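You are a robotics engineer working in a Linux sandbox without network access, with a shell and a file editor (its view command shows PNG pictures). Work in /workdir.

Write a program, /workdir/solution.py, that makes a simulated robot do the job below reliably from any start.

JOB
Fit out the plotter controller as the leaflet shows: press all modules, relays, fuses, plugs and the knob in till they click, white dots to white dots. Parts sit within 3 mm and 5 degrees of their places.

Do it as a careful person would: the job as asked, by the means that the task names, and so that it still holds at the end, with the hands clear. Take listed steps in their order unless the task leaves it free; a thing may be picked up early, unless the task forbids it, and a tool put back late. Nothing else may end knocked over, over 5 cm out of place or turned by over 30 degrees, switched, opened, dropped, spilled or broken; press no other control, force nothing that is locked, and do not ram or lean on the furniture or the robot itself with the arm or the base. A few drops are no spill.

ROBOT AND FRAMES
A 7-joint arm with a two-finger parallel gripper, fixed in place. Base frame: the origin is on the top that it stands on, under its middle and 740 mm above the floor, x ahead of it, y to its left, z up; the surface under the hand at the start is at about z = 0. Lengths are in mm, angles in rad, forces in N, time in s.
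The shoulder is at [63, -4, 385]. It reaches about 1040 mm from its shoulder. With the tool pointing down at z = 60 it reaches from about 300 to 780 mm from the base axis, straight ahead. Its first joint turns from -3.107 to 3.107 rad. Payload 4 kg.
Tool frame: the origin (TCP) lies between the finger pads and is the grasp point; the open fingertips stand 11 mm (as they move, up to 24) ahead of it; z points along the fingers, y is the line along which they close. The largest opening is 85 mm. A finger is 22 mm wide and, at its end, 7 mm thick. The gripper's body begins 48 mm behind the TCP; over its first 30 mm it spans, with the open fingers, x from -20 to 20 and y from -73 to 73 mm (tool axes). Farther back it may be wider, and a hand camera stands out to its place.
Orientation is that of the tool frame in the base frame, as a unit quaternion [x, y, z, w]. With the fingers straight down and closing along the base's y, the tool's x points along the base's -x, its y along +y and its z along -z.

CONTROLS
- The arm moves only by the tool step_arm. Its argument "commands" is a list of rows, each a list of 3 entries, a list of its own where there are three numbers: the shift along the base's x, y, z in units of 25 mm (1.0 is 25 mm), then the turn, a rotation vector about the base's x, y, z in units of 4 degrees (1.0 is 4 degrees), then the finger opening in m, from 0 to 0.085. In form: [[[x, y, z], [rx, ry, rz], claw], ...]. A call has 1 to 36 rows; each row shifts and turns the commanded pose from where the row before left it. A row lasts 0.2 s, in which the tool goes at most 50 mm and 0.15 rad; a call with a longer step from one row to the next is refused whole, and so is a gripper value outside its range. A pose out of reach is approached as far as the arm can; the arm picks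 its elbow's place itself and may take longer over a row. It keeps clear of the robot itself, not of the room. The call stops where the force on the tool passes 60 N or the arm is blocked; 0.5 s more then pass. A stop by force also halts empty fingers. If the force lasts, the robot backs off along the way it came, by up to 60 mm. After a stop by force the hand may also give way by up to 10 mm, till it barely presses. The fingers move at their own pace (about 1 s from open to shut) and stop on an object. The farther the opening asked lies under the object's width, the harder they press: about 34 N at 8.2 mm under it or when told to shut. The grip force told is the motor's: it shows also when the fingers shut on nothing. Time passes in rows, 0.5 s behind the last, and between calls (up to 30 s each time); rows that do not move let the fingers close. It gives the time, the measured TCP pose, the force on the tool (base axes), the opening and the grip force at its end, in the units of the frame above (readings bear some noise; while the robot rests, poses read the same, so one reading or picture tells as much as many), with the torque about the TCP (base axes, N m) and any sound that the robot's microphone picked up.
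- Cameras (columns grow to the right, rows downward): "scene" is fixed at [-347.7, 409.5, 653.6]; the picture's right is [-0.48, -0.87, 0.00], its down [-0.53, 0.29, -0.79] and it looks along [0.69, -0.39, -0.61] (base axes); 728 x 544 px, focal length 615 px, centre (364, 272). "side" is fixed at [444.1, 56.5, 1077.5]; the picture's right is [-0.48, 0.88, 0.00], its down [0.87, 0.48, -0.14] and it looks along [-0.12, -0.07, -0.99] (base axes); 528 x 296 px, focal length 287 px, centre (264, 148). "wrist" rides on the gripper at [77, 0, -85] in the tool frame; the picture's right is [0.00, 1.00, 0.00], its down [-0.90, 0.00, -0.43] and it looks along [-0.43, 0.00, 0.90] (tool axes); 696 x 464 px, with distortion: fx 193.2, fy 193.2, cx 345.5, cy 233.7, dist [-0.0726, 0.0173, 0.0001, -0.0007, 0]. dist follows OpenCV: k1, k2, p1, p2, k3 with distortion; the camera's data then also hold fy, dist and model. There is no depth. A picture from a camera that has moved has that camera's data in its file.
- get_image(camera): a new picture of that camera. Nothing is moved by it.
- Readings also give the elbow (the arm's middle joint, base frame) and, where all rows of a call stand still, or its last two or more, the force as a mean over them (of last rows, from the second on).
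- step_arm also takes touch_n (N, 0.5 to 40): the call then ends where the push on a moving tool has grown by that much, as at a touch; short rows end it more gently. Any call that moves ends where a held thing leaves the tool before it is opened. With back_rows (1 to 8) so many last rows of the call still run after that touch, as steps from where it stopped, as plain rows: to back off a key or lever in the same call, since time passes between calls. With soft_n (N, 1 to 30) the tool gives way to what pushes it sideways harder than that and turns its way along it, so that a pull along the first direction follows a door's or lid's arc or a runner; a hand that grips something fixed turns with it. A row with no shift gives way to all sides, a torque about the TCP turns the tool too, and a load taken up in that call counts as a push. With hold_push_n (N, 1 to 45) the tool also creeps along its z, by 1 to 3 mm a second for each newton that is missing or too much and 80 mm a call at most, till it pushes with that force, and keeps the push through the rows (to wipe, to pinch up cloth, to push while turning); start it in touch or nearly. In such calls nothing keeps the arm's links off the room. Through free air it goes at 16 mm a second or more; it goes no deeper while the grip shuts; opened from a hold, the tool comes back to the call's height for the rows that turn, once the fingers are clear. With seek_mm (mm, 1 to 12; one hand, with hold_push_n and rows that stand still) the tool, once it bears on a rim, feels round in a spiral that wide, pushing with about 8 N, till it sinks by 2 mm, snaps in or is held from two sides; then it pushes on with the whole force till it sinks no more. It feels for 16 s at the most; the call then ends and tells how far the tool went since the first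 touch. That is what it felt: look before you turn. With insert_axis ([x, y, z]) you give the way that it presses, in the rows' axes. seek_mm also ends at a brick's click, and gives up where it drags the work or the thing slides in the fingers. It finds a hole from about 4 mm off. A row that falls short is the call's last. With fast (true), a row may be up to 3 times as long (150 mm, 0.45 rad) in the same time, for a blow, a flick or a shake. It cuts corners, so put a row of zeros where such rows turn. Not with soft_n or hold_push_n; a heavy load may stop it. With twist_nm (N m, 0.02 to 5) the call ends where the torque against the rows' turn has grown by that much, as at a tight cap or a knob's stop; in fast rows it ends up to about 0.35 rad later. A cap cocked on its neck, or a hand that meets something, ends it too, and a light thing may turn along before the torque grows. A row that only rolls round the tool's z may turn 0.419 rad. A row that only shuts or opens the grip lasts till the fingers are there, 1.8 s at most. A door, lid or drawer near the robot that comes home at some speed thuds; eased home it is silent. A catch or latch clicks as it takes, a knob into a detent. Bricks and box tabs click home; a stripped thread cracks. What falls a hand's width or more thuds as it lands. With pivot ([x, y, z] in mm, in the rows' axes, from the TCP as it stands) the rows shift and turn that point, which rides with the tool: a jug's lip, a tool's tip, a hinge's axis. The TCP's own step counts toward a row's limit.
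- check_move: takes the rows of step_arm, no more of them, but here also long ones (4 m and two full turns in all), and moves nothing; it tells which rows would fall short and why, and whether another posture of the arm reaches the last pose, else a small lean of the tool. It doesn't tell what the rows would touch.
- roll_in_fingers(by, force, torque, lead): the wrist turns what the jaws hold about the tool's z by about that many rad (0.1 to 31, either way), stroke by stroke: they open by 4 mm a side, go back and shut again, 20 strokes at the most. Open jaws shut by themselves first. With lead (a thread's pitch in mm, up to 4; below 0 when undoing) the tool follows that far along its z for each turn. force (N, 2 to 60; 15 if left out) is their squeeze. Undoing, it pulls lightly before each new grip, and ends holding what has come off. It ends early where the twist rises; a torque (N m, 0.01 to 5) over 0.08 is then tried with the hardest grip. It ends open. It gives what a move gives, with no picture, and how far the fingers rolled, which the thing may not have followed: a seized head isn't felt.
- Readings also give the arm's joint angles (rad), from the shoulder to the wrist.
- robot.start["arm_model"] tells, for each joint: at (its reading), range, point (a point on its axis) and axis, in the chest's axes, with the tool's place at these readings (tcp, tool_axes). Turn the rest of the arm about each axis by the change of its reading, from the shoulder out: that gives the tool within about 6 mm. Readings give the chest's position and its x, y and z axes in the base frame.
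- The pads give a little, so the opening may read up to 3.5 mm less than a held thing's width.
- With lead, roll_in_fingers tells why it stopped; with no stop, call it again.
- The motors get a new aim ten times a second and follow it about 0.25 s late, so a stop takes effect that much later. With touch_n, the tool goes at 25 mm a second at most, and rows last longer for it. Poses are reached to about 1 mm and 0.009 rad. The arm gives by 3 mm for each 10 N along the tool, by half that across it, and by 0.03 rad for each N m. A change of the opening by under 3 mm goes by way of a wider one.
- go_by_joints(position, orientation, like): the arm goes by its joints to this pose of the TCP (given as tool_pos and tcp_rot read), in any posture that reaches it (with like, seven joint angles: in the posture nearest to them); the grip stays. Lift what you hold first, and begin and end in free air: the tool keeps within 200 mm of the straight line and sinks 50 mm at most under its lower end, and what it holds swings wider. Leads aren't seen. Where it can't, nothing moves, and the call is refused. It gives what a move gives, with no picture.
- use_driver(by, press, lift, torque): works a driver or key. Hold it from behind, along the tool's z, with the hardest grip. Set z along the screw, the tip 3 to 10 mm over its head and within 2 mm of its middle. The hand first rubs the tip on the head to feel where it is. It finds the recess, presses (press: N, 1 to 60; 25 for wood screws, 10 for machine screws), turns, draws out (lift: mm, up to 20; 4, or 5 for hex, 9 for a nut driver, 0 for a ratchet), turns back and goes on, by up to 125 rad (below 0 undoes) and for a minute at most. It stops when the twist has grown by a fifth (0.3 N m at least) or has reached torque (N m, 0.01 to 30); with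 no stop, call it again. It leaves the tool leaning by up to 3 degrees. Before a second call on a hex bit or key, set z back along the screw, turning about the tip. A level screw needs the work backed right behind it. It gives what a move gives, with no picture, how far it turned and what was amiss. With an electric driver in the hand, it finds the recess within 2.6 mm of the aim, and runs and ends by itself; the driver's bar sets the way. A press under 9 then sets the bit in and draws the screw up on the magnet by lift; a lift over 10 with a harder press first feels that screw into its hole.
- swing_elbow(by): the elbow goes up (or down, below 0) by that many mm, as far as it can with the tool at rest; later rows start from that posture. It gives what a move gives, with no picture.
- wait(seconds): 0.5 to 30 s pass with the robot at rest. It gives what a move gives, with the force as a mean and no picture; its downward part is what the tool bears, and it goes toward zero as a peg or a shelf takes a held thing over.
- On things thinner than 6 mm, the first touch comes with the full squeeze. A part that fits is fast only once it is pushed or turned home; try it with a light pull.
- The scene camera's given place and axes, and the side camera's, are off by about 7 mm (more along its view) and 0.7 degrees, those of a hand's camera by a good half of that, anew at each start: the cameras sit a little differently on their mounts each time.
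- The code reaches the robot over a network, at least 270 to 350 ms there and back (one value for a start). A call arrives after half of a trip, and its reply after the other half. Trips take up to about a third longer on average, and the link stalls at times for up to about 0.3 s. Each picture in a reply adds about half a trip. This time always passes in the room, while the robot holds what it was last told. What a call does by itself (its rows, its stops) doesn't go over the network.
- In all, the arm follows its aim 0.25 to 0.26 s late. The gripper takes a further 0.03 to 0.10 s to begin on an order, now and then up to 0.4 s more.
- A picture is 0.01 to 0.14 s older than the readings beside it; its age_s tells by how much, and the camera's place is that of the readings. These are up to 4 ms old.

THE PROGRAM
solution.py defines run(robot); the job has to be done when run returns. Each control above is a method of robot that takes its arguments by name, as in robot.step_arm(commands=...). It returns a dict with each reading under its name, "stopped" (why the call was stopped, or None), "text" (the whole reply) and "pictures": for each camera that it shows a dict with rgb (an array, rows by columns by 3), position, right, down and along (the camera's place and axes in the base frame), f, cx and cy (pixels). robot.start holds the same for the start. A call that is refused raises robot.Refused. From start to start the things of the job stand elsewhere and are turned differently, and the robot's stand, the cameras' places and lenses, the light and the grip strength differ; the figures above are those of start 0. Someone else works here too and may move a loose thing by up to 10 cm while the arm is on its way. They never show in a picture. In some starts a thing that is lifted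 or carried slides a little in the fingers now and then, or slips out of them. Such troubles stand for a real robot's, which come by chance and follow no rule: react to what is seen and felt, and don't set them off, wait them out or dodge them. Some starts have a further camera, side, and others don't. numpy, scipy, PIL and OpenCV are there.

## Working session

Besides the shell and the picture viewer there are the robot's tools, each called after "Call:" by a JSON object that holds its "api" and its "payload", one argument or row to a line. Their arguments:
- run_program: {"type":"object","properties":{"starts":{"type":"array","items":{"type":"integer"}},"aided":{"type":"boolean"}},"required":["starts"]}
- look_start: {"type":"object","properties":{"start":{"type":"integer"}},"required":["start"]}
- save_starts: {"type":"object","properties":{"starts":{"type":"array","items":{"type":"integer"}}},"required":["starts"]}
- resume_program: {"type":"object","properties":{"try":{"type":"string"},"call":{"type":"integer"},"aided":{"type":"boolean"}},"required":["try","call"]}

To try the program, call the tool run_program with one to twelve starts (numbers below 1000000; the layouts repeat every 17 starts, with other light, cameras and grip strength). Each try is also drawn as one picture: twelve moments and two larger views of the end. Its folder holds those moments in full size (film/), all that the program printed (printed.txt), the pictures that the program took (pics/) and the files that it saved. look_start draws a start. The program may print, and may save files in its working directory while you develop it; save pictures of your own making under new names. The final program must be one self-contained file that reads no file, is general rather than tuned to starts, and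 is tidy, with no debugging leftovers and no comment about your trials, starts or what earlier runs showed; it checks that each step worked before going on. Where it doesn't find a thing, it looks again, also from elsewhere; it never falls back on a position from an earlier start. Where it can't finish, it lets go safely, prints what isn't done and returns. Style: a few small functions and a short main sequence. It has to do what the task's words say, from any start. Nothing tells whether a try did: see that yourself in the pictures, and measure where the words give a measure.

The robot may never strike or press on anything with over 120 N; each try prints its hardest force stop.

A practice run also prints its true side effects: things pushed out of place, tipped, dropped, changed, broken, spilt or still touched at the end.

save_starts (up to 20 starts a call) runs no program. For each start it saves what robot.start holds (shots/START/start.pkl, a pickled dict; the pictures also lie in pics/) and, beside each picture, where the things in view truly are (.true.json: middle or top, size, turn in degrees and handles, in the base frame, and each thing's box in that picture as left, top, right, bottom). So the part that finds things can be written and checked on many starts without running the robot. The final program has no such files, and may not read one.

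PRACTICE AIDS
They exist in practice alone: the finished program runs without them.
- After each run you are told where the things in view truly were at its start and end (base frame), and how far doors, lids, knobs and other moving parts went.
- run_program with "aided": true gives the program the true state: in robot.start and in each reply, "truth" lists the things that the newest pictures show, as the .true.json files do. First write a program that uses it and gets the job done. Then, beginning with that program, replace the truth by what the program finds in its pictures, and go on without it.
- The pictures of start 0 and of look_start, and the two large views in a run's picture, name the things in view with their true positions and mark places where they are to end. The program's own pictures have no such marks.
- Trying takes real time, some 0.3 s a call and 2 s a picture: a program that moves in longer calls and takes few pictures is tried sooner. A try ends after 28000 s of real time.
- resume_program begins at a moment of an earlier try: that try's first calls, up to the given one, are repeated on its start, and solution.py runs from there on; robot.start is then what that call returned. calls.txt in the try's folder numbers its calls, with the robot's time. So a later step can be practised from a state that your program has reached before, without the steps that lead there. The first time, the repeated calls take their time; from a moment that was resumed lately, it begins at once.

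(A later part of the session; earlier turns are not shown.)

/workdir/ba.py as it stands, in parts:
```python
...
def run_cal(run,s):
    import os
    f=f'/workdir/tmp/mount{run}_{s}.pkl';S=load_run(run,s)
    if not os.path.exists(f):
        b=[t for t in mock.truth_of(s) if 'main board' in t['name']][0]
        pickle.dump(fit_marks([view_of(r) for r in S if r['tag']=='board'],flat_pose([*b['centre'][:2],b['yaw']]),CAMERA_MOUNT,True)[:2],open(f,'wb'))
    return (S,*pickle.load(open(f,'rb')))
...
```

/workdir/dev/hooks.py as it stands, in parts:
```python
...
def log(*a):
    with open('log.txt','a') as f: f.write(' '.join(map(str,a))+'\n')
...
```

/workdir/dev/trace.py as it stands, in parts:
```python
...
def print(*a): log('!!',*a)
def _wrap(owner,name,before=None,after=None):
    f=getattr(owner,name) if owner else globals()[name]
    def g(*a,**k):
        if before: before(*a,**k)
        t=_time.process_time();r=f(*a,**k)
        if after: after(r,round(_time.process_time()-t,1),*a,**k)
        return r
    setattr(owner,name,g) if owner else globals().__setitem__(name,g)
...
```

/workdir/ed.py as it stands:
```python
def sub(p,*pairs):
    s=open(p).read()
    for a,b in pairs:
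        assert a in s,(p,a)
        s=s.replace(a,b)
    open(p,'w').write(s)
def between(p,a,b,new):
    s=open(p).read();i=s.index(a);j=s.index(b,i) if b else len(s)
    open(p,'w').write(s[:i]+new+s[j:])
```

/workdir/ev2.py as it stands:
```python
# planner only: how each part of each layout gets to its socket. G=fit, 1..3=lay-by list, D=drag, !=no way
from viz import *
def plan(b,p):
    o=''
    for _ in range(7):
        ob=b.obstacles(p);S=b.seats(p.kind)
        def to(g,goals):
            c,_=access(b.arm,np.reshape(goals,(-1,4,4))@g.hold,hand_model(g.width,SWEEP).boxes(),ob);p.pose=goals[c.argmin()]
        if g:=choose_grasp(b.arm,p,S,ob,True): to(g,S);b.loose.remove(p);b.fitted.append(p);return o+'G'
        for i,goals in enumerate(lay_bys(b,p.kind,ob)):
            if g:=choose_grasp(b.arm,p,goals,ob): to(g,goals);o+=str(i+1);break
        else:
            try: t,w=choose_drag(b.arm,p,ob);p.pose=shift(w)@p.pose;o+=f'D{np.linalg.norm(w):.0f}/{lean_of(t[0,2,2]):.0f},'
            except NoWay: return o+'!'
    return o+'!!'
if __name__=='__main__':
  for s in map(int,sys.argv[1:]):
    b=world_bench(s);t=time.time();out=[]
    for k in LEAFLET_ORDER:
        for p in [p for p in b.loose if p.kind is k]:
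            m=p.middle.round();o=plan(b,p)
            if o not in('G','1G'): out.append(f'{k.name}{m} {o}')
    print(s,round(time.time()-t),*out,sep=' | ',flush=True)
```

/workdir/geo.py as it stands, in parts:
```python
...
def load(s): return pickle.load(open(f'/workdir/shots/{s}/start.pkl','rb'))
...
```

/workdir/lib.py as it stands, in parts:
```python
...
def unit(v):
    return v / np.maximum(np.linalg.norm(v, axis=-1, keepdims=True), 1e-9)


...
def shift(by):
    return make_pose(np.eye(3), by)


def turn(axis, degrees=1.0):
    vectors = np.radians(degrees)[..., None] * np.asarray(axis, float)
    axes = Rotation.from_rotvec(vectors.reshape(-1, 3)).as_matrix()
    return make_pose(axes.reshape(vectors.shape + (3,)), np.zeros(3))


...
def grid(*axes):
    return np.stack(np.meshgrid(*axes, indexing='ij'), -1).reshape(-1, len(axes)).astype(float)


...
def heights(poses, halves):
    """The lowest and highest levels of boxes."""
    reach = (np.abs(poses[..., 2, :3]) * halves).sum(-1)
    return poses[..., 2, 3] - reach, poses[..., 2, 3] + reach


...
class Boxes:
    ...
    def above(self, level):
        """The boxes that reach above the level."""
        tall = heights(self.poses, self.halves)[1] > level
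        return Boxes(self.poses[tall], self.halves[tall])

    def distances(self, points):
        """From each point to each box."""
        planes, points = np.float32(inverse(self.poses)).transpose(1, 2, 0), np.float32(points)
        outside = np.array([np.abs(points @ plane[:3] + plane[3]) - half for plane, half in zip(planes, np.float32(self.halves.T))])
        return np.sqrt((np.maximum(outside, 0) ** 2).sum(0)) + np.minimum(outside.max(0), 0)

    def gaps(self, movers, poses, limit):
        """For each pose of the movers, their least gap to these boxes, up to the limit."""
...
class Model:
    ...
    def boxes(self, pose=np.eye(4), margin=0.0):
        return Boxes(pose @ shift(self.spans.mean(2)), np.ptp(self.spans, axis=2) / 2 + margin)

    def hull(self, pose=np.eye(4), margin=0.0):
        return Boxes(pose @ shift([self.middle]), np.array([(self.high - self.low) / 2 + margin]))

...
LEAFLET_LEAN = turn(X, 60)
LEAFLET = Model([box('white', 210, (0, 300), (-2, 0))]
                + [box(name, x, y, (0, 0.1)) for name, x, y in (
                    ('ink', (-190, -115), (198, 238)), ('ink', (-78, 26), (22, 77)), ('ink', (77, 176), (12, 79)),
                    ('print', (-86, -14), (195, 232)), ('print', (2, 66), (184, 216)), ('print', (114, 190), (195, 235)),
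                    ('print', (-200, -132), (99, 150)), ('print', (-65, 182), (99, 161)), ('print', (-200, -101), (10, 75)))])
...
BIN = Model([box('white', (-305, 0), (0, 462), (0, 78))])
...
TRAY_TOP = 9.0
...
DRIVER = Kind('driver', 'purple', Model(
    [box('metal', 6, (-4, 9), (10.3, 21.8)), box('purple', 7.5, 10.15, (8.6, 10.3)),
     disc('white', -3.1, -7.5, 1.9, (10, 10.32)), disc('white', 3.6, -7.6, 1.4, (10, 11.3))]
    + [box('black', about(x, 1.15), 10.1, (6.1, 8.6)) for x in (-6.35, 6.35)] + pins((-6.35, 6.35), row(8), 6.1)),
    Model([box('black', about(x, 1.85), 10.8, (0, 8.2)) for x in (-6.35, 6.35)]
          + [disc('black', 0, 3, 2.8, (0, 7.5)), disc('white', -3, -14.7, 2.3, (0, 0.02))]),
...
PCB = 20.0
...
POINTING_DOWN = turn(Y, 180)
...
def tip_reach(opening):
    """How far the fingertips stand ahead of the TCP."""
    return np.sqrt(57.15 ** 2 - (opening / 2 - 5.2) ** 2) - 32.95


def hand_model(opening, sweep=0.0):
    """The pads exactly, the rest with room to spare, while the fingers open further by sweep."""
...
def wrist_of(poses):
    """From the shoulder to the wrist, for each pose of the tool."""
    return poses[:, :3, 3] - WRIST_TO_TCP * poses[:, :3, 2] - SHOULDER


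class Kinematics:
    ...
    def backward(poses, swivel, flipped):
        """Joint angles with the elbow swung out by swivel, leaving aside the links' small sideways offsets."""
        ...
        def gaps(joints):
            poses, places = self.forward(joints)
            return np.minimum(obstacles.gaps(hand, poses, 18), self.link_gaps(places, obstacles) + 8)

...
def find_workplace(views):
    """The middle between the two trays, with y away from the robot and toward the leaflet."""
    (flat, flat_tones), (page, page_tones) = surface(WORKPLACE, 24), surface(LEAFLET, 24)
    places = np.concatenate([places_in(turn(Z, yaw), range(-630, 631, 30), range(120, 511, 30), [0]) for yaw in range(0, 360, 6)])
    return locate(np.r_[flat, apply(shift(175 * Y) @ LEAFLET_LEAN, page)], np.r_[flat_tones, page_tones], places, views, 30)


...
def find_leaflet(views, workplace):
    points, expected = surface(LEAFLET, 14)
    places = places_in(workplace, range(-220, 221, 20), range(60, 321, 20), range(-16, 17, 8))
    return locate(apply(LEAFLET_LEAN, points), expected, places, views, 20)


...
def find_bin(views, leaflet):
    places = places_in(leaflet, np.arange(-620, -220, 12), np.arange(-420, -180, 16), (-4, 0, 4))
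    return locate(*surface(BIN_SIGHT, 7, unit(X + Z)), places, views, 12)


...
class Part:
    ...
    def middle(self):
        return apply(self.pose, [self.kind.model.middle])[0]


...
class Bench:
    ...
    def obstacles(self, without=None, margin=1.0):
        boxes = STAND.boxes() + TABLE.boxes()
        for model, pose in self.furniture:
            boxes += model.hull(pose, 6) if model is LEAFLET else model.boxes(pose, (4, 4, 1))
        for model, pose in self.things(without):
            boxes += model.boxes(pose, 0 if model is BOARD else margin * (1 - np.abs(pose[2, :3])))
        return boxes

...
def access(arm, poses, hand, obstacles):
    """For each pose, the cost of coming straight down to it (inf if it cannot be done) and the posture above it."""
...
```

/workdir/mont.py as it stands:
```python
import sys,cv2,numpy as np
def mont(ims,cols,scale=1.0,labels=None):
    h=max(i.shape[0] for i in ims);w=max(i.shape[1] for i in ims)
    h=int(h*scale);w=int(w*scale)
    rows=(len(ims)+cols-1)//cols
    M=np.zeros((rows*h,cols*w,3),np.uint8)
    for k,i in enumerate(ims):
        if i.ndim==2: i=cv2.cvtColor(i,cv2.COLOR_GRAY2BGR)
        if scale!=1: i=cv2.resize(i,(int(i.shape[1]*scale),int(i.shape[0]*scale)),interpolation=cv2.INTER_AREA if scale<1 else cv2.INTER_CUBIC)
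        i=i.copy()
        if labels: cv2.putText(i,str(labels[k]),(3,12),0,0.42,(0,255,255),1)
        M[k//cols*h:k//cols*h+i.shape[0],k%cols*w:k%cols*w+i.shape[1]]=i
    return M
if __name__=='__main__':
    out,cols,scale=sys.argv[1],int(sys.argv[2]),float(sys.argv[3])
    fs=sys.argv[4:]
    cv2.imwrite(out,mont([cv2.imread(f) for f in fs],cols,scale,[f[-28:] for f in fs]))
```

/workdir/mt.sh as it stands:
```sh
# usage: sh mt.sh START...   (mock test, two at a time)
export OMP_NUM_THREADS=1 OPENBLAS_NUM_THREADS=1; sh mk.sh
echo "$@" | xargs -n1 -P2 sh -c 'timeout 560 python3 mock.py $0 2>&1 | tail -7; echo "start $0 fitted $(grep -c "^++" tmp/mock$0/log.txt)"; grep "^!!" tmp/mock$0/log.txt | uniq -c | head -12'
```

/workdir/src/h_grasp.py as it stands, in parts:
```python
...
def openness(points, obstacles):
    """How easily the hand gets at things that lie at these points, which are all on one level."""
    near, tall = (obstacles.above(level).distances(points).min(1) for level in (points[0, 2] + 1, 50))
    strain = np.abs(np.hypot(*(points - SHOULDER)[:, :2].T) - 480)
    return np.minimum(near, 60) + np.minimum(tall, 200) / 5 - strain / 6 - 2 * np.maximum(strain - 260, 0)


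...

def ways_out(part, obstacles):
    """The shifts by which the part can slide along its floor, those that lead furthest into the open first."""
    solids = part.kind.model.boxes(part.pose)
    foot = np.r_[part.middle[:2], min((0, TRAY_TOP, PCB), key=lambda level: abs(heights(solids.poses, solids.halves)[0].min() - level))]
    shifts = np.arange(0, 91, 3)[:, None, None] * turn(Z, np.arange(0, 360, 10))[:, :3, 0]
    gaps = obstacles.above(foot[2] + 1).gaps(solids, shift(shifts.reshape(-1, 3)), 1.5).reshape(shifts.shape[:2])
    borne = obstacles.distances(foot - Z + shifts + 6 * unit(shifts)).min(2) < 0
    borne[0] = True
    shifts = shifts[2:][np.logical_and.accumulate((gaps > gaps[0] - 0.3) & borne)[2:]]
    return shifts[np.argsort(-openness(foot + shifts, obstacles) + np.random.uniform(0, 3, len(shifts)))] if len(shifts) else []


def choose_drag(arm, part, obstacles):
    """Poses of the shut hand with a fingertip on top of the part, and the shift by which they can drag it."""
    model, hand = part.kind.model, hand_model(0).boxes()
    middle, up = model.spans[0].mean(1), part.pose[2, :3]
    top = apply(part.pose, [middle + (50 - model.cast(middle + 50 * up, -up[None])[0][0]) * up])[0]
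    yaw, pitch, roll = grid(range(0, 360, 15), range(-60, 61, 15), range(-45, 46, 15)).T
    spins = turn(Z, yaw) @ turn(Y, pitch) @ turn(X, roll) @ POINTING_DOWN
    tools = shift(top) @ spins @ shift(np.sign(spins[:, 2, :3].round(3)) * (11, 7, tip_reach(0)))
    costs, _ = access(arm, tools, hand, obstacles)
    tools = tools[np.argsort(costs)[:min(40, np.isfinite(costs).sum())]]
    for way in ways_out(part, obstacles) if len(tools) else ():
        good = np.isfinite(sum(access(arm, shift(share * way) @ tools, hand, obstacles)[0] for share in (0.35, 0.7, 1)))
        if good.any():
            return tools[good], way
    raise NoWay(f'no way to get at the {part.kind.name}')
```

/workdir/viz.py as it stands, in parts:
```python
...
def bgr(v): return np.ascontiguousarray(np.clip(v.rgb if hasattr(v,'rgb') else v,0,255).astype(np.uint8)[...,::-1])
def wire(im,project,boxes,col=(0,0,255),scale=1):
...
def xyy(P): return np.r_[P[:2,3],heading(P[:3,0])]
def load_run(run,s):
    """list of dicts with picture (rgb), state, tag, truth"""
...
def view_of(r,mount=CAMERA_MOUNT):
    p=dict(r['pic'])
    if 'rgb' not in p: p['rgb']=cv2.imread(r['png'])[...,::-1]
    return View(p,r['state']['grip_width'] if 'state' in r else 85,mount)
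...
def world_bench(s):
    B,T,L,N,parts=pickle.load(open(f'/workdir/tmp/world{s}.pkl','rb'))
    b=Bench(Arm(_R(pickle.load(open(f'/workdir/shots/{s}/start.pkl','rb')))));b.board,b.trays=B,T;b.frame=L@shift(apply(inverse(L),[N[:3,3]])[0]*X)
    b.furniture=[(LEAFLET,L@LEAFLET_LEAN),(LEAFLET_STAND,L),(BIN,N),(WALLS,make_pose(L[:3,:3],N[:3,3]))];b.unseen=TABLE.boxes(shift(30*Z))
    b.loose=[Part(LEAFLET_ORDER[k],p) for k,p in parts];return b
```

View /workdir/tmp/a.png

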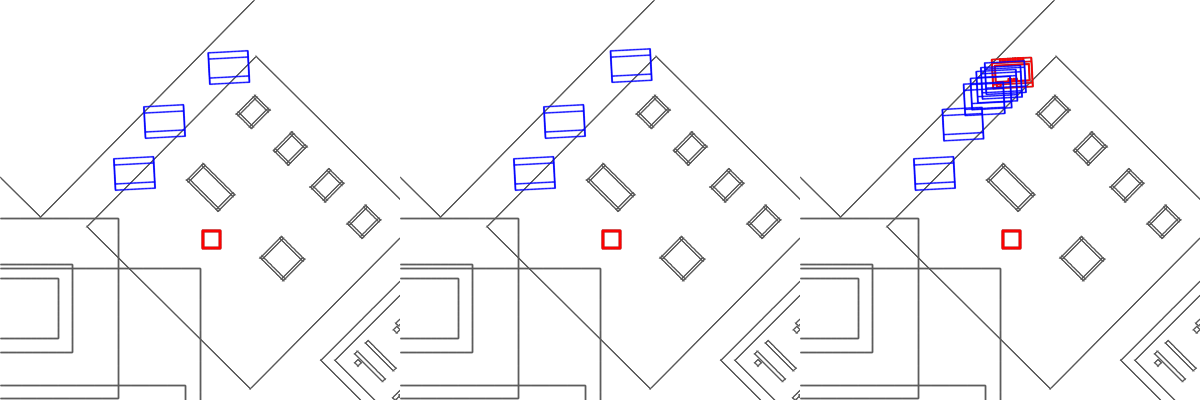

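```bash
cd /workdir; export OMP_NUM_THREADS=1 OPENBLAS_NUM_THREADS=1; grep -v '^    #' tmp/mock13/log.txt | grep -B8 -m2 'no way to get' | cut -c1-170 | tail -12; cat > t5.py <<'E'
from ev2 import *
b=world_bench(13);p=[p for p in b.loose if p.middle[0]>540 and p.kind is DRIVER][0];ob=b.obstacles(p);print(p.middle,xyy(p.pose),xyy(b.furniture[1][1]),xyy(b.furniture[2][1]))
top=p.middle+11*Z
yaw, pitch, roll = grid(range(0, 360, 15), range(-60, 61, 15), range(-45, 46, 15)).T
spins = turn(Z, yaw) @ turn(Y, pitch) @ turn(X, roll) @ POINTING_DOWN
T = shift(top) @ spins @ shift(np.sign(spins[:, 2, :3].round(3)) * (11, 7, tip_reach(0)))
sp=np.linalg.norm(wrist_of(T),axis=1);g=ob.gaps(hand_model(0).boxes(),T,4);c,q=access(b.arm,T,hand_model(0).boxes(),ob)
print((sp<725).sum(),((sp<725)&(g>.8)).sum(),np.isfinite(c).sum())
for i in np.flatnonzero((sp<725)&(g>.8))[::4]: print(yaw[i],pitch[i],roll[i],sp[i].round(),c[i].round(1),Kinematics.backward(T[i:i+1],0,0)[0])
E
python3 t5.py
```

```text
>> drag
!! no way to get at the driver
--
++ fitted driver
== driver [546.  758.   10.9] yaw 132.8 up [-0. -0.  1.] m 0.93 lead 16.2
  grasp True 1 None 0.0
  grasp False 24 None 0.2
  grasp False 52 None 0.2
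  grasp False 96 None 0.2
  grasp False 24 None 0.0
>> drag
!! no way to get at the driver
[546.  758.   10.9] [546. 758. 133.] [459.7  474.76 -90.9 ] [164.73 865.25 -88.87]
194 1 1
270.0 30.0 45.0 711.0 1.4 [ 1.2   1.56 -0.    0.52  1.13  0.62 -0.66]
```

```bash
cd /workdir; export OMP_NUM_THREADS=1 OPENBLAS_NUM_THREADS=1; cat > t5.py <<'E'
from ba import *
from viz import *
S,B,M=run_cal(11,13);R=load_run(11,13);print([r['tag'] for r in R][:22])
V=[view_of(r,M) for r in R if r['tag']=='room'];W=find_workplace(V);L=find_leaflet(V,W);N=find_bin(V,L);print(len(V),xyy(L),xyy(N))
U=[view_of(r,M) for r in R];U.sort(key=lambda v:np.linalg.norm(v.camera[:2,3]-(546,758)))
cv2.imwrite('tmp/a.png',mont([wire(wire(bgr(v),v.project,LEAFLET.hull(L@LEAFLET_LEAN)),v.project,BIN.boxes(N)) for v in (V[-1],U[0],U[2],U[5])],2))
E
python3 t5.py
```

```text
['room', 'room', 'room', 'room', 'room', 'board', 'board', 'board', 'board', 'board', 'survey', 'survey', 'survey', 'survey', 'survey', 'survey', 'survey', 'survey', 'part 0 purple driver module', 'part 0 purple driver module', 'part 0 purple driver module', 'part 1 purple driver module']
5 [466.54 477.77 -90.22] [175.97 866.34 -88.52]
```

View /workdir/tmp/a.png

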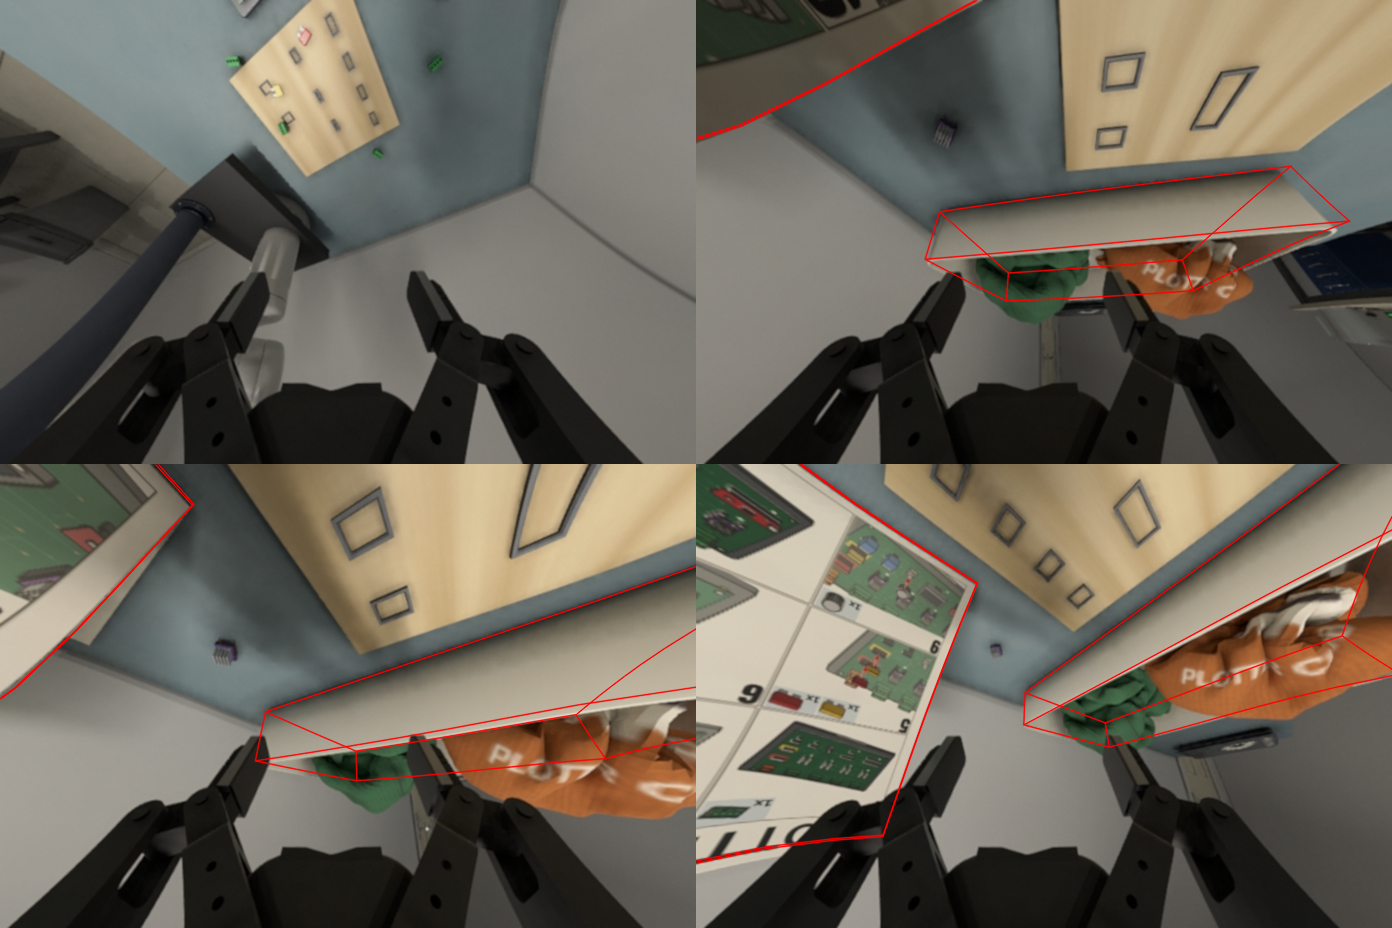

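```bash
cd /workdir; export OMP_NUM_THREADS=1 OPENBLAS_NUM_THREADS=1; cat > e.py <<'E'
from ed import *
p='src/h_grasp.py'
between(p,'def ways_out','def choose_drag','''def ways_out(part, obstacles):
    """The shifts by which the part can slide along its floor, those that lead furthest into the open first."""
    solids = part.kind.model.boxes(part.pose)
    lowest = heights(solids.poses, solids.halves)[0].min()
    foot = np.r_[part.middle[:2], min((0, TRAY_TOP, PCB), key=lambda level: abs(lowest - level))]
    shifts = np.arange(0, 91, 3)[:, None, None] * turn(Z, np.arange(0, 360, 10))[:, :3, 0]
    good = obstacles.distances(foot - Z + shifts + 6 * unit(shifts)).min(2) < 0
    for level in (foot[2] + 1, foot[2] + 12):
        gaps = obstacles.above(level).gaps(solids, shift(shifts.reshape(-1, 3)), 1.5).reshape(good.shape)
        good &= gaps > gaps[0] - 0.3
    shifts = shifts[2:][np.logical_and.accumulate(good[2:])]
    return shifts[np.argsort(-openness(foot + shifts, obstacles) + np.random.uniform(0, 3, len(shifts)))] if len(shifts) else []


''')
sub(p,("grid(range(0, 360, 15), range(-60, 61, 15), range(-45, 46, 15)).T","grid(range(0, 360, 10), range(-60, 61, 10), range(-60, 61, 10)).T"),
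("min(40, np","min(150, np"))
E
python3 e.py; python3 - <<'E'
import pickle
T=[pickle.load(open(f'/workdir/shots/{s}/start.pkl','rb'))['tool_pos'] for s in (1,7)]
open('/workdir/dev/e6.py','w').write(f'''
def _inject(s):
    if min(np.linalg.norm(np.array(SPY.start['tool_pos'])-t) for t in {T})<1 and not s.setbacks:
        d=turn(Z,np.random.uniform(0,360))[:3,0]*np.random.uniform(2,4.5);log('INJECT',d@s.bench.board[:3,:3]);s.arm.held.pose=shift(d@s.arm.pose[:3,:3])@s.arm.held.pose
_wrap(Fitter,'press_in',_inject)
''')
E
sh mt.sh 13 9; grep -h '  drag' tmp/mock13/log.txt tmp/mock9/log.txt; python3 build.py dev/hooks.py dev/trace.py dev/e6.py
```

```text
9 robot time 1244 cpu 192 
start 9 fitted 16
13 robot time 1571 cpu 269 
start 13 fitted 15
      7 !! no power plug was found
      1 !! Not fitted: 1 x power plug
  drag [-77.94 -45.     0.  ] lean 53.0 0.4
  drag [-20.68 -17.36   0.  ] lean 22.0 0.6
  drag [-45.    77.94   0.  ] lean 0.0 1.2
  drag [ 15.63 -88.63   0.  ] lean 0.0 1.3
```

Call:
{"api": "run_program", "payload": {
  "starts": [0,1,2,4,5,7,11,13,15],
  "aided": true
}}

```text
start 0: the program crashed; ended at 552 s after 189 calls; force stops 0; side effects: none; picture: runs/016_start0/film.png
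truly, at the start (base frame, mm): controller main board middle [378.0, 95.0, 21.0], turned -45.0 degrees; purple driver module middle [285.0, 339.0, 11.0], turned -96.0 degrees; purple driver module middle [327.0, 254.0, 20.0], turned 57.0 degrees; purple driver module middle [309.0, -55.0, 11.0], turned -1.0 degrees; purple driver module middle [403.0, 233.0, 11.0], turned 6.0 degrees; green motor plug middle [254.0, -12.0, 11.0], turned -122.0 degrees; green motor plug middle [470.0, -83.0, 20.0], turned 125.0 degrees; green motor plug middle [444.0, -25.0, 6.0], turned -118.0 degrees; green motor plug middle [426.0, -147.0, 20.0], turned -123.0 degrees; orange power plug middle [423.0, -203.0, 8.0], turned -145.0 degrees; red blade fuse middle [562.0, -2.0, 13.0], turned 57.0 degrees; yellow blade fuse middle [585.0, -83.0, 12.0], turned 17.0 degrees; blue relay middle [689.0, 39.0, 11.0], turned 132.0 degrees; blue relay middle [684.0, -179.0, 11.0], turned 168.0 degrees; red processor module middle [207.0, 154.0, 18.0], turned 77.0 degrees; grey display module middle [54.0, 307.0, 13.0], turned 3.0 degrees
truly, at the end (base frame, mm): controller main board middle [378.0, 95.0, 21.0], turned -45.0 degrees; purple driver module middle [369.0, -44.0, 11.0], turned -2.0 degrees; green motor plug middle [254.0, -12.0, 11.0], turned -122.0 degrees; green motor plug middle [470.0, -83.0, 20.0], turned 125.0 degrees; green motor plug middle [444.0, -25.0, 6.0], turned -118.0 degrees; red blade fuse middle [562.0, -2.0, 13.0], turned 57.0 degrees; yellow blade fuse middle [585.0, -83.0, 12.0], turned 17.0 degrees; blue relay middle [689.0, 39.0, 11.0], turned 132.0 degrees; blue relay middle [684.0, -179.0, 11.0], turned 168.0 degrees; red processor module middle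 [207.0, 154.0, 18.0], turned 77.0 degrees; grey display module middle [54.0, 307.0, 13.0], turned 3.0 degrees; black menu knob middle [131.0, 241.0, 17.0], turned -63.0 degrees; orange t-shirt middle [-28.0, 457.0, 48.0], its own corners (two of the hem, then the upper outer ends) [[33.0, 529.0, 8.0], [-22.0, 436.0, 6.0], [-62.0, 605.0, 16.0], [63.0, 463.0, 5.0]], the middle of its top edge [-129.0, 401.0, 9.0], 12% lying open; plotter controller parts board middle [173.0, 258.0, 6.0], turned -45.0 degrees; white laundry basket middle [28.0, 544.0, 43.0], turned -45.0 degrees; green t-shirt middle [99.0, 624.0, 50.0], its own corners (two of the hem, then the upper outer ends) [[-1.0, 585.0, 6.0], [35.0, 594.0, 5.0], [59.0, 527.0, 34.0], [49.0, 538.0, 8.0]], the middle of its top edge [156.0, 650.0, 82.0], 13% lying open
Traceback (most recent call last):
  File "solution.py", line 1579, in run
    try: _run(Spy(robot))
         ~~~~^^^^^^^^^^^^
  File "solution.py", line 1497, in run
    if survey(bench):
       ~~~~~~^^^^^^^
  File "solution.py", line 1488, in survey
    bench.search_table([*HUES, 'black'])
    ~~~~~~~~~~~~~~~~~~^^^^^^^^^^^^^^^^^^
  File "solution.py", line 1542, in g
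    t=_time.process_time();r=f(*a,**k)
                             ~^^^^^^^^
  File "solution.py", line 1155, in search_table
    self.follow_up(spots(self.off_board(views), self.frame, ((0, 1070), (-570, 170), (4, 21))), colours)
    ~~~~~~~~~~~~~~^^^^^^^^^^^^^^^^^^^^^^^^^^^^^^^^^^^^^^^^^^^^^^^^^^^^^^^^^^^^^^^^^^^^^^^^^^^^^^^^^^^^^^
  File "solution.py", line 1144, in follow_up
    part = self.inspect(spot, colour)
  File "solution.py", line 1542, in g
    t=_time.process_time();r=f(*a,**k)
                             ~^^^^^^^^
  File "solution.py", line 1122, in inspect
    part, floor = max(((recognise(kind, views, spot, floor), floor) for kind in kinds for floor in floors),
                  ~~~^^^^^^^^^^^^^^^^^^^^^^^^^^^^^^^^^^^^^^^^^^^^^^^^^^^^^^^^^^^^^^^^^^^^^^^^^^^^^^^^^^^^^^
  File "solution.py", line 1122, in <genexpr>
    part, floor = max(((recognise(kind, views, spot, floor), floor) for kind in kinds for floor in floors),
                        ~~~~~~~~~^^^^^^^^^^^^^^^^^^^^^^^^^^
  File "solution.py", line 1543, in g
    if after: after(r,round(_time.process_time()-t,1),*a,**k)
              ~~~~~^^^^^^^^^^^^^^^^^^^^^^^^^^^^^^^^^^^^^^^^^^
  File "solution.py", line 1559, in <lambda>
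    _wrap(None,'recognise',None,lambda r,t,k,v,*a:log('  rec',len(v),_desc(r),t,_true(r.middle)))
                                                                                ~~~~~^^^^^^^^^^
  File "solution.py", line 1548, in _true
    T=[t for t in SPY.truth if 'centre' in t and max(t['size'])<60]
                                                     ~^^^^^^^^
KeyError: 'size'

start 1: the program ran to its end; ended at 2283 s after 1000 calls; force stops 0; side effects: none; picture: runs/016_start1/film.png
truly, at the start (base frame, mm): controller main board middle [350.0, -335.0, 21.0], turned 180.0 degrees; purple driver module middle [586.0, -218.0, 20.0], turned 180.0 degrees; purple driver module middle [247.0, -458.0, 11.0], turned -79.0 degrees; purple driver module middle [617.0, -388.0, 20.0], turned -140.0 degrees; purple driver module middle [573.0, -161.0, 11.0], turned 31.0 degrees; green motor plug middle [-106.0, -328.0, 11.0], turned 117.0 degrees; green motor plug middle [80.0, -406.0, 20.0], turned -37.0 degrees; green motor plug middle [202.0, -351.0, 6.0], turned 73.0 degrees; green motor plug middle [77.0, -586.0, 11.0], turned 119.0 degrees; orange power plug middle [508.0, -293.0, 20.0], turned 105.0 degrees; red blade fuse middle [350.0, -169.0, 3.0], turned -44.0 degrees; yellow blade fuse middle [293.0, -231.0, 3.0], turned 34.0 degrees; blue relay middle [-5.0, -270.0, 20.0], turned 113.0 degrees; blue relay middle [245.0, -191.0, 11.0], turned 32.0 degrees; red processor module middle [662.0, -430.0, 18.0], turned -150.0 degrees; grey display module middle [611.0, -262.0, 17.0], turned 12.0 degrees
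truly, at the end (base frame, mm): controller main board middle [350.0, -335.0, 21.0], turned -180.0 degrees; purple driver module middle [346.0, -345.0, 33.0], turned -180.0 degrees; purple driver module middle [388.0, -345.0, 33.0], turned -180.0 degrees; purple driver module middle [430.0, -345.0, 33.0], turned -180.0 degrees; purple driver module middle [304.0, -345.0, 33.0], turned -180.0 degrees; green motor plug middle [388.0, -389.0, 34.0], turned -180.0 degrees; green motor plug middle [304.0, -389.0, 34.0], turned 180.0 degrees; green motor plug middle [346.0, -389.0, 34.0], turned 180.0 degrees; green motor plug middle [430.0, -389.0, 34.0], turned -180.0 degrees; orange power plug middle [264.0, -389.0, 34.0], turned -180.0 degrees; red blade fuse middle [263.0, -357.0, 32.0], turned -180.0 degrees; yellow blade fuse middle [264.0, -325.0, 32.0], turned -180.0 degrees; blue relay middle [262.0, -291.0, 33.0], turned -180.0 degrees; blue relay middle [294.0, -291.0, 33.0], turned -180.0 degrees; red processor module middle [427.0, -293.0, 31.0], turned 180.0 degrees; grey display module middle [368.0, -293.0, 31.0], turned -180.0 degrees

start 2: the program ran to its end; ended at 2435 s after 974 calls; force stops 0; side effects: none; picture: runs/016_start2/film.png
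truly, at the start (base frame, mm): controller main board middle [335.0, 400.0, 21.0], turned -90.0 degrees; purple driver module middle [414.0, 676.0, 20.0], turned 31.0 degrees; purple driver module middle [158.0, 479.0, 11.0], turned 178.0 degrees; purple driver module middle [222.0, 549.0, 20.0], turned -74.0 degrees; purple driver module middle [171.0, 688.0, 11.0], turned -138.0 degrees; green motor plug middle [147.0, 398.0, 11.0], turned -104.0 degrees; green motor plug middle [216.0, 407.0, 11.0], turned -32.0 degrees; green motor plug middle [498.0, 27.0, 11.0], turned 166.0 degrees; green motor plug middle [330.0, 195.0, 20.0], turned -153.0 degrees; orange power plug middle [268.0, 116.0, 20.0], turned -133.0 degrees; red blade fuse middle [381.0, 264.0, 6.0], turned -153.0 degrees; yellow blade fuse middle [355.0, 76.0, 12.0], turned 178.0 degrees; blue relay middle [159.0, 240.0, 8.0], turned -87.0 degrees; blue relay middle [362.0, 12.0, 11.0], turned -124.0 degrees; red processor module middle [246.0, 716.0, 18.0], turned 116.0 degrees; grey display module middle [181.0, 552.0, 12.0], turned -98.0 degrees
truly, at the end (base frame, mm): controller main board middle [335.0, 400.0, 21.0], turned -90.0 degrees; purple driver module middle [345.0, 354.0, 34.0], turned -90.0 degrees; purple driver module middle [345.0, 480.0, 33.0], turned -90.0 degrees; purple driver module middle [345.0, 396.0, 33.0], turned -90.0 degrees; purple driver module middle [345.0, 438.0, 33.0], turned -90.0 degrees; green motor plug middle [389.0, 396.0, 34.0], turned -90.0 degrees; green motor plug middle [389.0, 354.0, 34.0], turned -90.0 degrees; green motor plug middle [389.0, 480.0, 34.0], turned -90.0 degrees; green motor plug middle [389.0, 438.0, 34.0], turned -90.0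 degrees; orange power plug middle [389.0, 314.0, 34.0], turned -90.0 degrees; red blade fuse middle [292.0, 270.0, 3.0], turned -148.0 degrees; yellow blade fuse middle [325.0, 315.0, 32.0], turned -90.0 degrees; blue relay middle [291.0, 344.0, 33.0], turned -90.0 degrees; blue relay middle [291.0, 312.0, 33.0], turned -90.0 degrees; red processor module middle [293.0, 477.0, 31.0], turned -90.0 degrees; grey display module middle [293.0, 418.0, 31.0], turned -90.0 degrees

start 4: the program ran to its end; ended at 1818 s after 747 calls; force stops 6, the hardest at 82 N; side effects: none; picture: runs/016_start4/film.png
truly, at the start (base frame, mm): controller main board middle [439.0, -115.0, 21.0], turned 99.0 degrees; purple driver module middle [829.0, -445.0, 11.0], turned -151.0 degrees; purple driver module middle [672.0, -96.0, 11.0], turned -126.0 degrees; purple driver module middle [381.0, -322.0, 11.0], turned -91.0 degrees; purple driver module middle [700.0, -204.0, 20.0], turned 97.0 degrees; green motor plug middle [246.0, -244.0, 20.0], turned 69.0 degrees; green motor plug middle [50.0, -272.0, 6.0], turned 118.0 degrees; green motor plug middle [81.0, -408.0, 6.0], turned 17.0 degrees; green motor plug middle [35.0, -207.0, 6.0], turned -93.0 degrees; orange power plug middle [581.0, -255.0, 11.0], turned 56.0 degrees; red blade fuse middle [129.0, -397.0, 3.0], turned 93.0 degrees; yellow blade fuse middle [345.0, -373.0, 3.0], turned 117.0 degrees; blue relay middle [440.0, -371.0, 11.0], turned 13.0 degrees; blue relay middle [207.0, -485.0, 11.0], turned 137.0 degrees; red processor module middle [649.0, -165.0, 18.0], turned 75.0 degrees; grey display module middle [795.0, -183.0, 17.0], turned 24.0 degrees
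truly, at the end (base frame, mm): controller main board middle [439.0, -115.0, 21.0], turned 99.0 degrees; purple driver module middle [435.0, -154.0, 33.0], turned 99.0 degrees; purple driver module middle [429.0, -113.0, 33.0], turned 99.0 degrees; purple driver module middle [422.0, -71.0, 33.0], turned 98.0 degrees; purple driver module middle [441.0, -196.0, 33.0], turned 99.0 degrees; green motor plug middle [398.0, -202.0, 34.0], turned 98.0 degrees; green motor plug middle [391.0, -161.0, 34.0], turned 99.0 degrees; green motor plug middle [379.0, -78.0, 34.0], turned 99.0 degrees; green motor plug middle [385.0, -119.0, 34.0], turned 98.0 degrees; orange power plug middle [373.0, -38.0, 34.0], turned 98.0 degrees; red blade fuse middle [404.0, -33.0, 32.0], turned 99.0 degrees; yellow blade fuse middle [436.0, -28.0, 32.0], turned -81.0 degrees; blue relay middle [469.0, -21.0, 33.0], turned 98.0 degrees; blue relay middle [474.0, -53.0, 33.0], turned 98.0 degrees; red processor module middle [492.0, -185.0, 31.0], turned 99.0 degrees; grey display module middle [483.0, -127.0, 31.0], turned 99.0 degrees

start 5: the program ran to its end; ended at 2605 s after 1112 calls; force stops 0; side effects: none; picture: runs/016_start5/film.png
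truly, at the start (base frame, mm): controller main board middle [391.0, -94.0, 21.0], turned -136.0 degrees; purple driver module middle [324.0, 140.0, 11.0], turned 151.0 degrees; purple driver module middle [613.0, -35.0, 11.0], turned -69.0 degrees; purple driver module middle [480.0, 206.0, 20.0], turned -114.0 degrees; purple driver module middle [397.0, 134.0, 20.0], turned 170.0 degrees; green motor plug middle [212.0, -274.0, 20.0], turned -173.0 degrees; green motor plug middle [54.0, -296.0, 20.0], turned 64.0 degrees; green motor plug middle [267.0, -150.0, 6.0], turned 129.0 degrees; green motor plug middle [234.0, -476.0, 11.0], turned 140.0 degrees; orange power plug middle [220.0, -400.0, 11.0], turned 61.0 degrees; red blade fuse middle [192.0, -305.0, 12.0], turned -118.0 degrees; yellow blade fuse middle [187.0, -93.0, 3.0], turned 41.0 degrees; blue relay middle [78.0, -365.0, 10.0], turned -176.0 degrees; blue relay middle [261.0, -68.0, 11.0], turned -159.0 degrees; red processor module middle [692.0, -73.0, 9.0], turned 68.0 degrees; grey display module middle [658.0, 143.0, 17.0], turned 35.0 degrees
truly, at the end (base frame, mm): controller main board middle [391.0, -94.0, 21.0], turned -136.0 degrees; purple driver module middle [395.0, -104.0, 33.0], turned -135.0 degrees; purple driver module middle [365.0, -133.0, 33.0], turned -136.0 degrees; purple driver module middle [425.0, -74.0, 33.0], turned -136.0 degrees; purple driver module middle [455.0, -45.0, 33.0], turned -136.0 degrees; green motor plug middle [396.0, -165.0, 34.0], turned -136.0 degrees; green motor plug middle [486.0, -76.0, 34.0], turned -136.0 degrees; green motor plug middle [456.0, -105.0, 34.0], turned -136.0 degrees; green motor plug middle [426.0, -135.0, 34.0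], turned -136.0 degrees; orange power plug middle [368.0, -192.0, 34.0], turned -135.0 degrees; red blade fuse middle [345.0, -170.0, 32.0], turned -136.0 degrees; yellow blade fuse middle [278.0, -170.0, 3.0], turned 41.0 degrees; blue relay middle [321.0, -101.0, 33.0], turned -135.0 degrees; blue relay middle [297.0, -124.0, 33.0], turned -136.0 degrees; red processor module middle [416.0, -10.0, 31.0], turned -136.0 degrees; grey display module middle [375.0, -51.0, 31.0], turned -136.0 degrees

start 7: the program ran to its end; ended at 2286 s after 915 calls; force stops 0; side effects: none; picture: runs/016_start7/film.png
truly, at the start (base frame, mm): controller main board middle [370.0, 200.0, 21.0], turned -94.0 degrees; purple driver module middle [228.0, 575.0, 20.0], turned 148.0 degrees; purple driver module middle [333.0, 534.0, 20.0], turned 6.0 degrees; purple driver module middle [178.0, 303.0, 11.0], turned -42.0 degrees; purple driver module middle [155.0, 215.0, 11.0], turned 102.0 degrees; green motor plug middle [572.0, -85.0, 11.0], turned -148.0 degrees; green motor plug middle [524.0, -203.0, 11.0], turned -71.0 degrees; green motor plug middle [346.0, -139.0, 20.0], turned -25.0 degrees; green motor plug middle [261.0, -57.0, 20.0], turned 145.0 degrees; orange power plug middle [423.0, -51.0, 20.0], turned -150.0 degrees; red blade fuse middle [230.0, -129.0, 12.0], turned 73.0 degrees; yellow blade fuse middle [357.0, -230.0, 3.0], turned 26.0 degrees; blue relay middle [270.0, -251.0, 11.0], turned -150.0 degrees; blue relay middle [345.0, -91.0, 20.0], turned 157.0 degrees; red processor module middle [169.0, 359.0, 14.0], turned -167.0 degrees; grey display module middle [418.0, 509.0, 17.0], turned -27.0 degrees
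truly, at the end (base frame, mm): controller main board middle [370.0, 200.0, 21.0], turned -94.0 degrees; purple driver module middle [383.0, 237.0, 33.0], turned -94.0 degrees; purple driver module middle [377.0, 153.0, 33.0], turned -94.0 degrees; purple driver module middle [385.0, 279.0, 33.0], turned -94.0 degrees; purple driver module middle [380.0, 195.0, 33.0], turned -94.0 degrees; green motor plug middle [429.0, 276.0, 34.0], turned -93.0 degrees; green motor plug middle [427.0, 234.0, 34.0], turned -94.0 degrees; green motor plug middle [424.0, 193.0, 34.0], turned -94.0 degrees; green motor plug middle [421.0, 150.0, 34.0], turned -94.0 degrees; orange power plug middle [418.0, 111.0, 34.0], turned -94.0 degrees; red blade fuse middle [386.0, 112.0, 32.0], turned -94.0 degrees; yellow blade fuse middle [355.0, 114.0, 33.0], turned -94.0 degrees; blue relay middle [320.0, 115.0, 33.0], turned -94.0 degrees; blue relay middle [323.0, 147.0, 33.0], turned -94.0 degrees; red processor module middle [333.0, 279.0, 31.0], turned -94.0 degrees; grey display module middle [329.0, 221.0, 31.0], turned -94.0 degrees

start 11: the program ran to its end; ended at 3743 s after 1418 calls; force stops 0; side effects: none; picture: runs/016_start11/film.png
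truly, at the start (base frame, mm): controller main board middle [330.0, 211.0, 21.0], turned 6.0 degrees; purple driver module middle [403.0, 517.0, 20.0], turned 77.0 degrees; purple driver module middle [298.0, 462.0, 20.0], turned 130.0 degrees; purple driver module middle [476.0, 354.0, 11.0], turned 159.0 degrees; purple driver module middle [237.0, 494.0, 20.0], turned -108.0 degrees; green motor plug middle [354.0, -204.0, 6.0], turned -94.0 degrees; green motor plug middle [246.0, -171.0, 20.0], turned -111.0 degrees; green motor plug middle [171.0, -4.0, 11.0], turned 83.0 degrees; green motor plug middle [271.0, -107.0, 20.0], turned -164.0 degrees; orange power plug middle [331.0, -88.0, 20.0], turned 165.0 degrees; red blade fuse middle [412.0, -195.0, 3.0], turned 168.0 degrees; yellow blade fuse middle [206.0, -237.0, 3.0], turned -177.0 degrees; blue relay middle [138.0, 261.0, 11.0], turned 3.0 degrees; blue relay middle [283.0, -192.0, 10.0], turned -9.0 degrees; red processor module middle [20.0, 442.0, 9.0], turned 119.0 degrees; grey display module middle [334.0, 402.0, 17.0], turned 151.0 degrees
truly, at the end (base frame, mm): controller main board middle [330.0, 211.0, 21.0], turned 6.0 degrees; purple driver module middle [375.0, 225.0, 33.0], turned 6.0 degrees; purple driver module middle [333.0, 221.0, 33.0], turned 6.0 degrees; purple driver module middle [476.0, 354.0, 11.0], turned 159.0 degrees; purple driver module middle [291.0, 217.0, 33.0], turned 6.0 degrees; green motor plug middle [245.0, 257.0, 34.0], turned 6.0 degrees; green motor plug middle [371.0, 269.0, 34.0], turned 6.0 degrees; green motor plug middle [287.0, 261.0, 34.0], turned 6.0 degrees; green motor plug middle [329.0, 265.0, 34.0], turned 6.0 degrees; orange power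 plug middle [410.0, 273.0, 34.0], turned 6.0 degrees; red blade fuse middle [414.0, 241.0, 32.0], turned -174.0 degrees; yellow blade fuse middle [417.0, 209.0, 32.0], turned 6.0 degrees; blue relay middle [422.0, 176.0, 33.0], turned 6.0 degrees; blue relay middle [390.0, 172.0, 33.0], turned 6.0 degrees; red processor module middle [258.0, 162.0, 31.0], turned 6.0 degrees; grey display module middle [316.0, 167.0, 31.0], turned 5.0 degrees

start 13: the program ran to its end; ended at 4497 s after 1493 calls; force stops 0; side effects: none; picture: runs/016_start13/film.png
truly, at the start (base frame, mm): controller main board middle [348.0, 458.0, 21.0], turned -89.0 degrees; purple driver module middle [91.0, 600.0, 11.0], turned -137.0 degrees; purple driver module middle [546.0, 758.0, 11.0], turned 133.0 degrees; purple driver module middle [170.0, 780.0, 11.0], turned -83.0 degrees; purple driver module middle [348.0, 625.0, 20.0], turned -152.0 degrees; green motor plug middle [360.0, 44.0, 11.0], turned 117.0 degrees; green motor plug middle [511.0, 142.0, 11.0], turned 15.0 degrees; green motor plug middle [218.0, 316.0, 11.0], turned -27.0 degrees; green motor plug middle [219.0, 192.0, 20.0], turned 75.0 degrees; red blade fuse middle [338.0, 281.0, 12.0], turned 18.0 degrees; yellow blade fuse middle [249.0, 246.0, 13.0], turned 76.0 degrees; blue relay middle [230.0, 536.0, 11.0], turned -20.0 degrees; blue relay middle [169.0, 524.0, 11.0], turned 90.0 degrees; red processor module middle [229.0, 623.0, 18.0], turned 62.0 degrees; grey display module middle [296.0, 637.0, 17.0], turned 26.0 degrees; black menu knob middle [201.0, 702.0, 17.0], turned -49.0 degrees
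truly, at the end (base frame, mm): controller main board middle [348.0, 458.0, 21.0], turned -90.0 degrees; purple driver module middle [358.0, 538.0, 33.0], turned -89.0 degrees; purple driver module middle [532.0, 749.0, 10.0], turned 125.0 degrees; purple driver module middle [170.0, 780.0, 11.0], turned -83.0 degrees; purple driver module middle [348.0, 625.0, 20.0], turned -152.0 degrees; green motor plug middle [401.0, 538.0, 34.0], turned -89.0 degrees; green motor plug middle [402.0, 496.0, 34.0], turned -90.0 degrees; green motor plug middle [402.0, 454.0, 34.0], turned -90.0 degrees; green motor plug middle [403.0, 412.0, 34.0], turned -90.0 degrees; orange power plug middle [403.0, 372.0, 34.0], turned -89.0 degrees; red blade fuse middle [371.0, 372.0, 32.0], turned -90.0 degrees; yellow blade fuse middle [339.0, 372.0, 32.0], turned -90.0 degrees; blue relay middle [305.0, 402.0, 33.0], turned -89.0 degrees; blue relay middle [305.0, 370.0, 33.0], turned -89.0 degrees; red processor module middle [306.0, 534.0, 31.0], turned -90.0 degrees; grey display module middle [306.0, 475.0, 31.0], turned -89.0 degrees

start 15: the program ran to its end; ended at 1573 s after 646 calls; force stops 0; side effects: none; picture: runs/016_start15/film.png
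truly, at the start (base frame, mm): controller main board middle [370.0, -71.0, 21.0], turned -136.0 degrees; purple driver module middle [256.0, 37.0, 11.0], turned -9.0 degrees; purple driver module middle [472.0, 196.0, 20.0], turned 14.0 degrees; purple driver module middle [576.0, 182.0, 20.0], turned -72.0 degrees; purple driver module middle [614.0, -23.0, 11.0], turned -17.0 degrees; green motor plug middle [152.0, -190.0, 20.0], turned -155.0 degrees; green motor plug middle [55.0, -328.0, 6.0], turned 72.0 degrees; green motor plug middle [262.0, -205.0, 20.0], turned -163.0 degrees; green motor plug middle [79.0, -382.0, 6.0], turned -45.0 degrees; orange power plug middle [180.0, -495.0, 11.0], turned -48.0 degrees; red blade fuse middle [124.0, -157.0, 12.0], turned 2.0 degrees; yellow blade fuse middle [197.0, -236.0, 12.0], turned -21.0 degrees; blue relay middle [108.0, -244.0, 20.0], turned 86.0 degrees; blue relay middle [304.0, -390.0, 11.0], turned -59.0 degrees; red processor module middle [678.0, 113.0, 18.0], turned -83.0 degrees; grey display module middle [433.0, 141.0, 17.0], turned -50.0 degrees
truly, at the end (base frame, mm): controller main board middle [370.0, -71.0, 21.0], turned -136.0 degrees; purple driver module middle [405.0, -51.0, 33.0], turned -136.0 degrees; purple driver module middle [345.0, -110.0, 33.0], turned -136.0 degrees; purple driver module middle [435.0, -22.0, 33.0], turned -136.0 degrees; purple driver module middle [374.0, -81.0, 33.0], turned -136.0 degrees; green motor plug middle [375.0, -141.0, 34.0], turned -135.0 degrees; green motor plug middle [435.0, -82.0, 34.0], turned -136.0 degrees; green motor plug middle [405.0, -112.0, 34.0], turned -136.0 degrees; green motor plug middle [465.0, -53.0, 34.0], turned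 -136.0 degrees; orange power plug middle [347.0, -169.0, 34.0], turned -136.0 degrees; red blade fuse middle [324.0, -147.0, 32.0], turned -136.0 degrees; yellow blade fuse middle [302.0, -124.0, 32.0], turned 44.0 degrees; blue relay middle [299.0, -79.0, 33.0], turned -135.0 degrees; blue relay middle [277.0, -101.0, 33.0], turned -136.0 degrees; red processor module middle [396.0, 13.0, 31.0], turned -136.0 degrees; grey display module middle [354.0, -28.0, 31.0], turned -136.0 degrees
```

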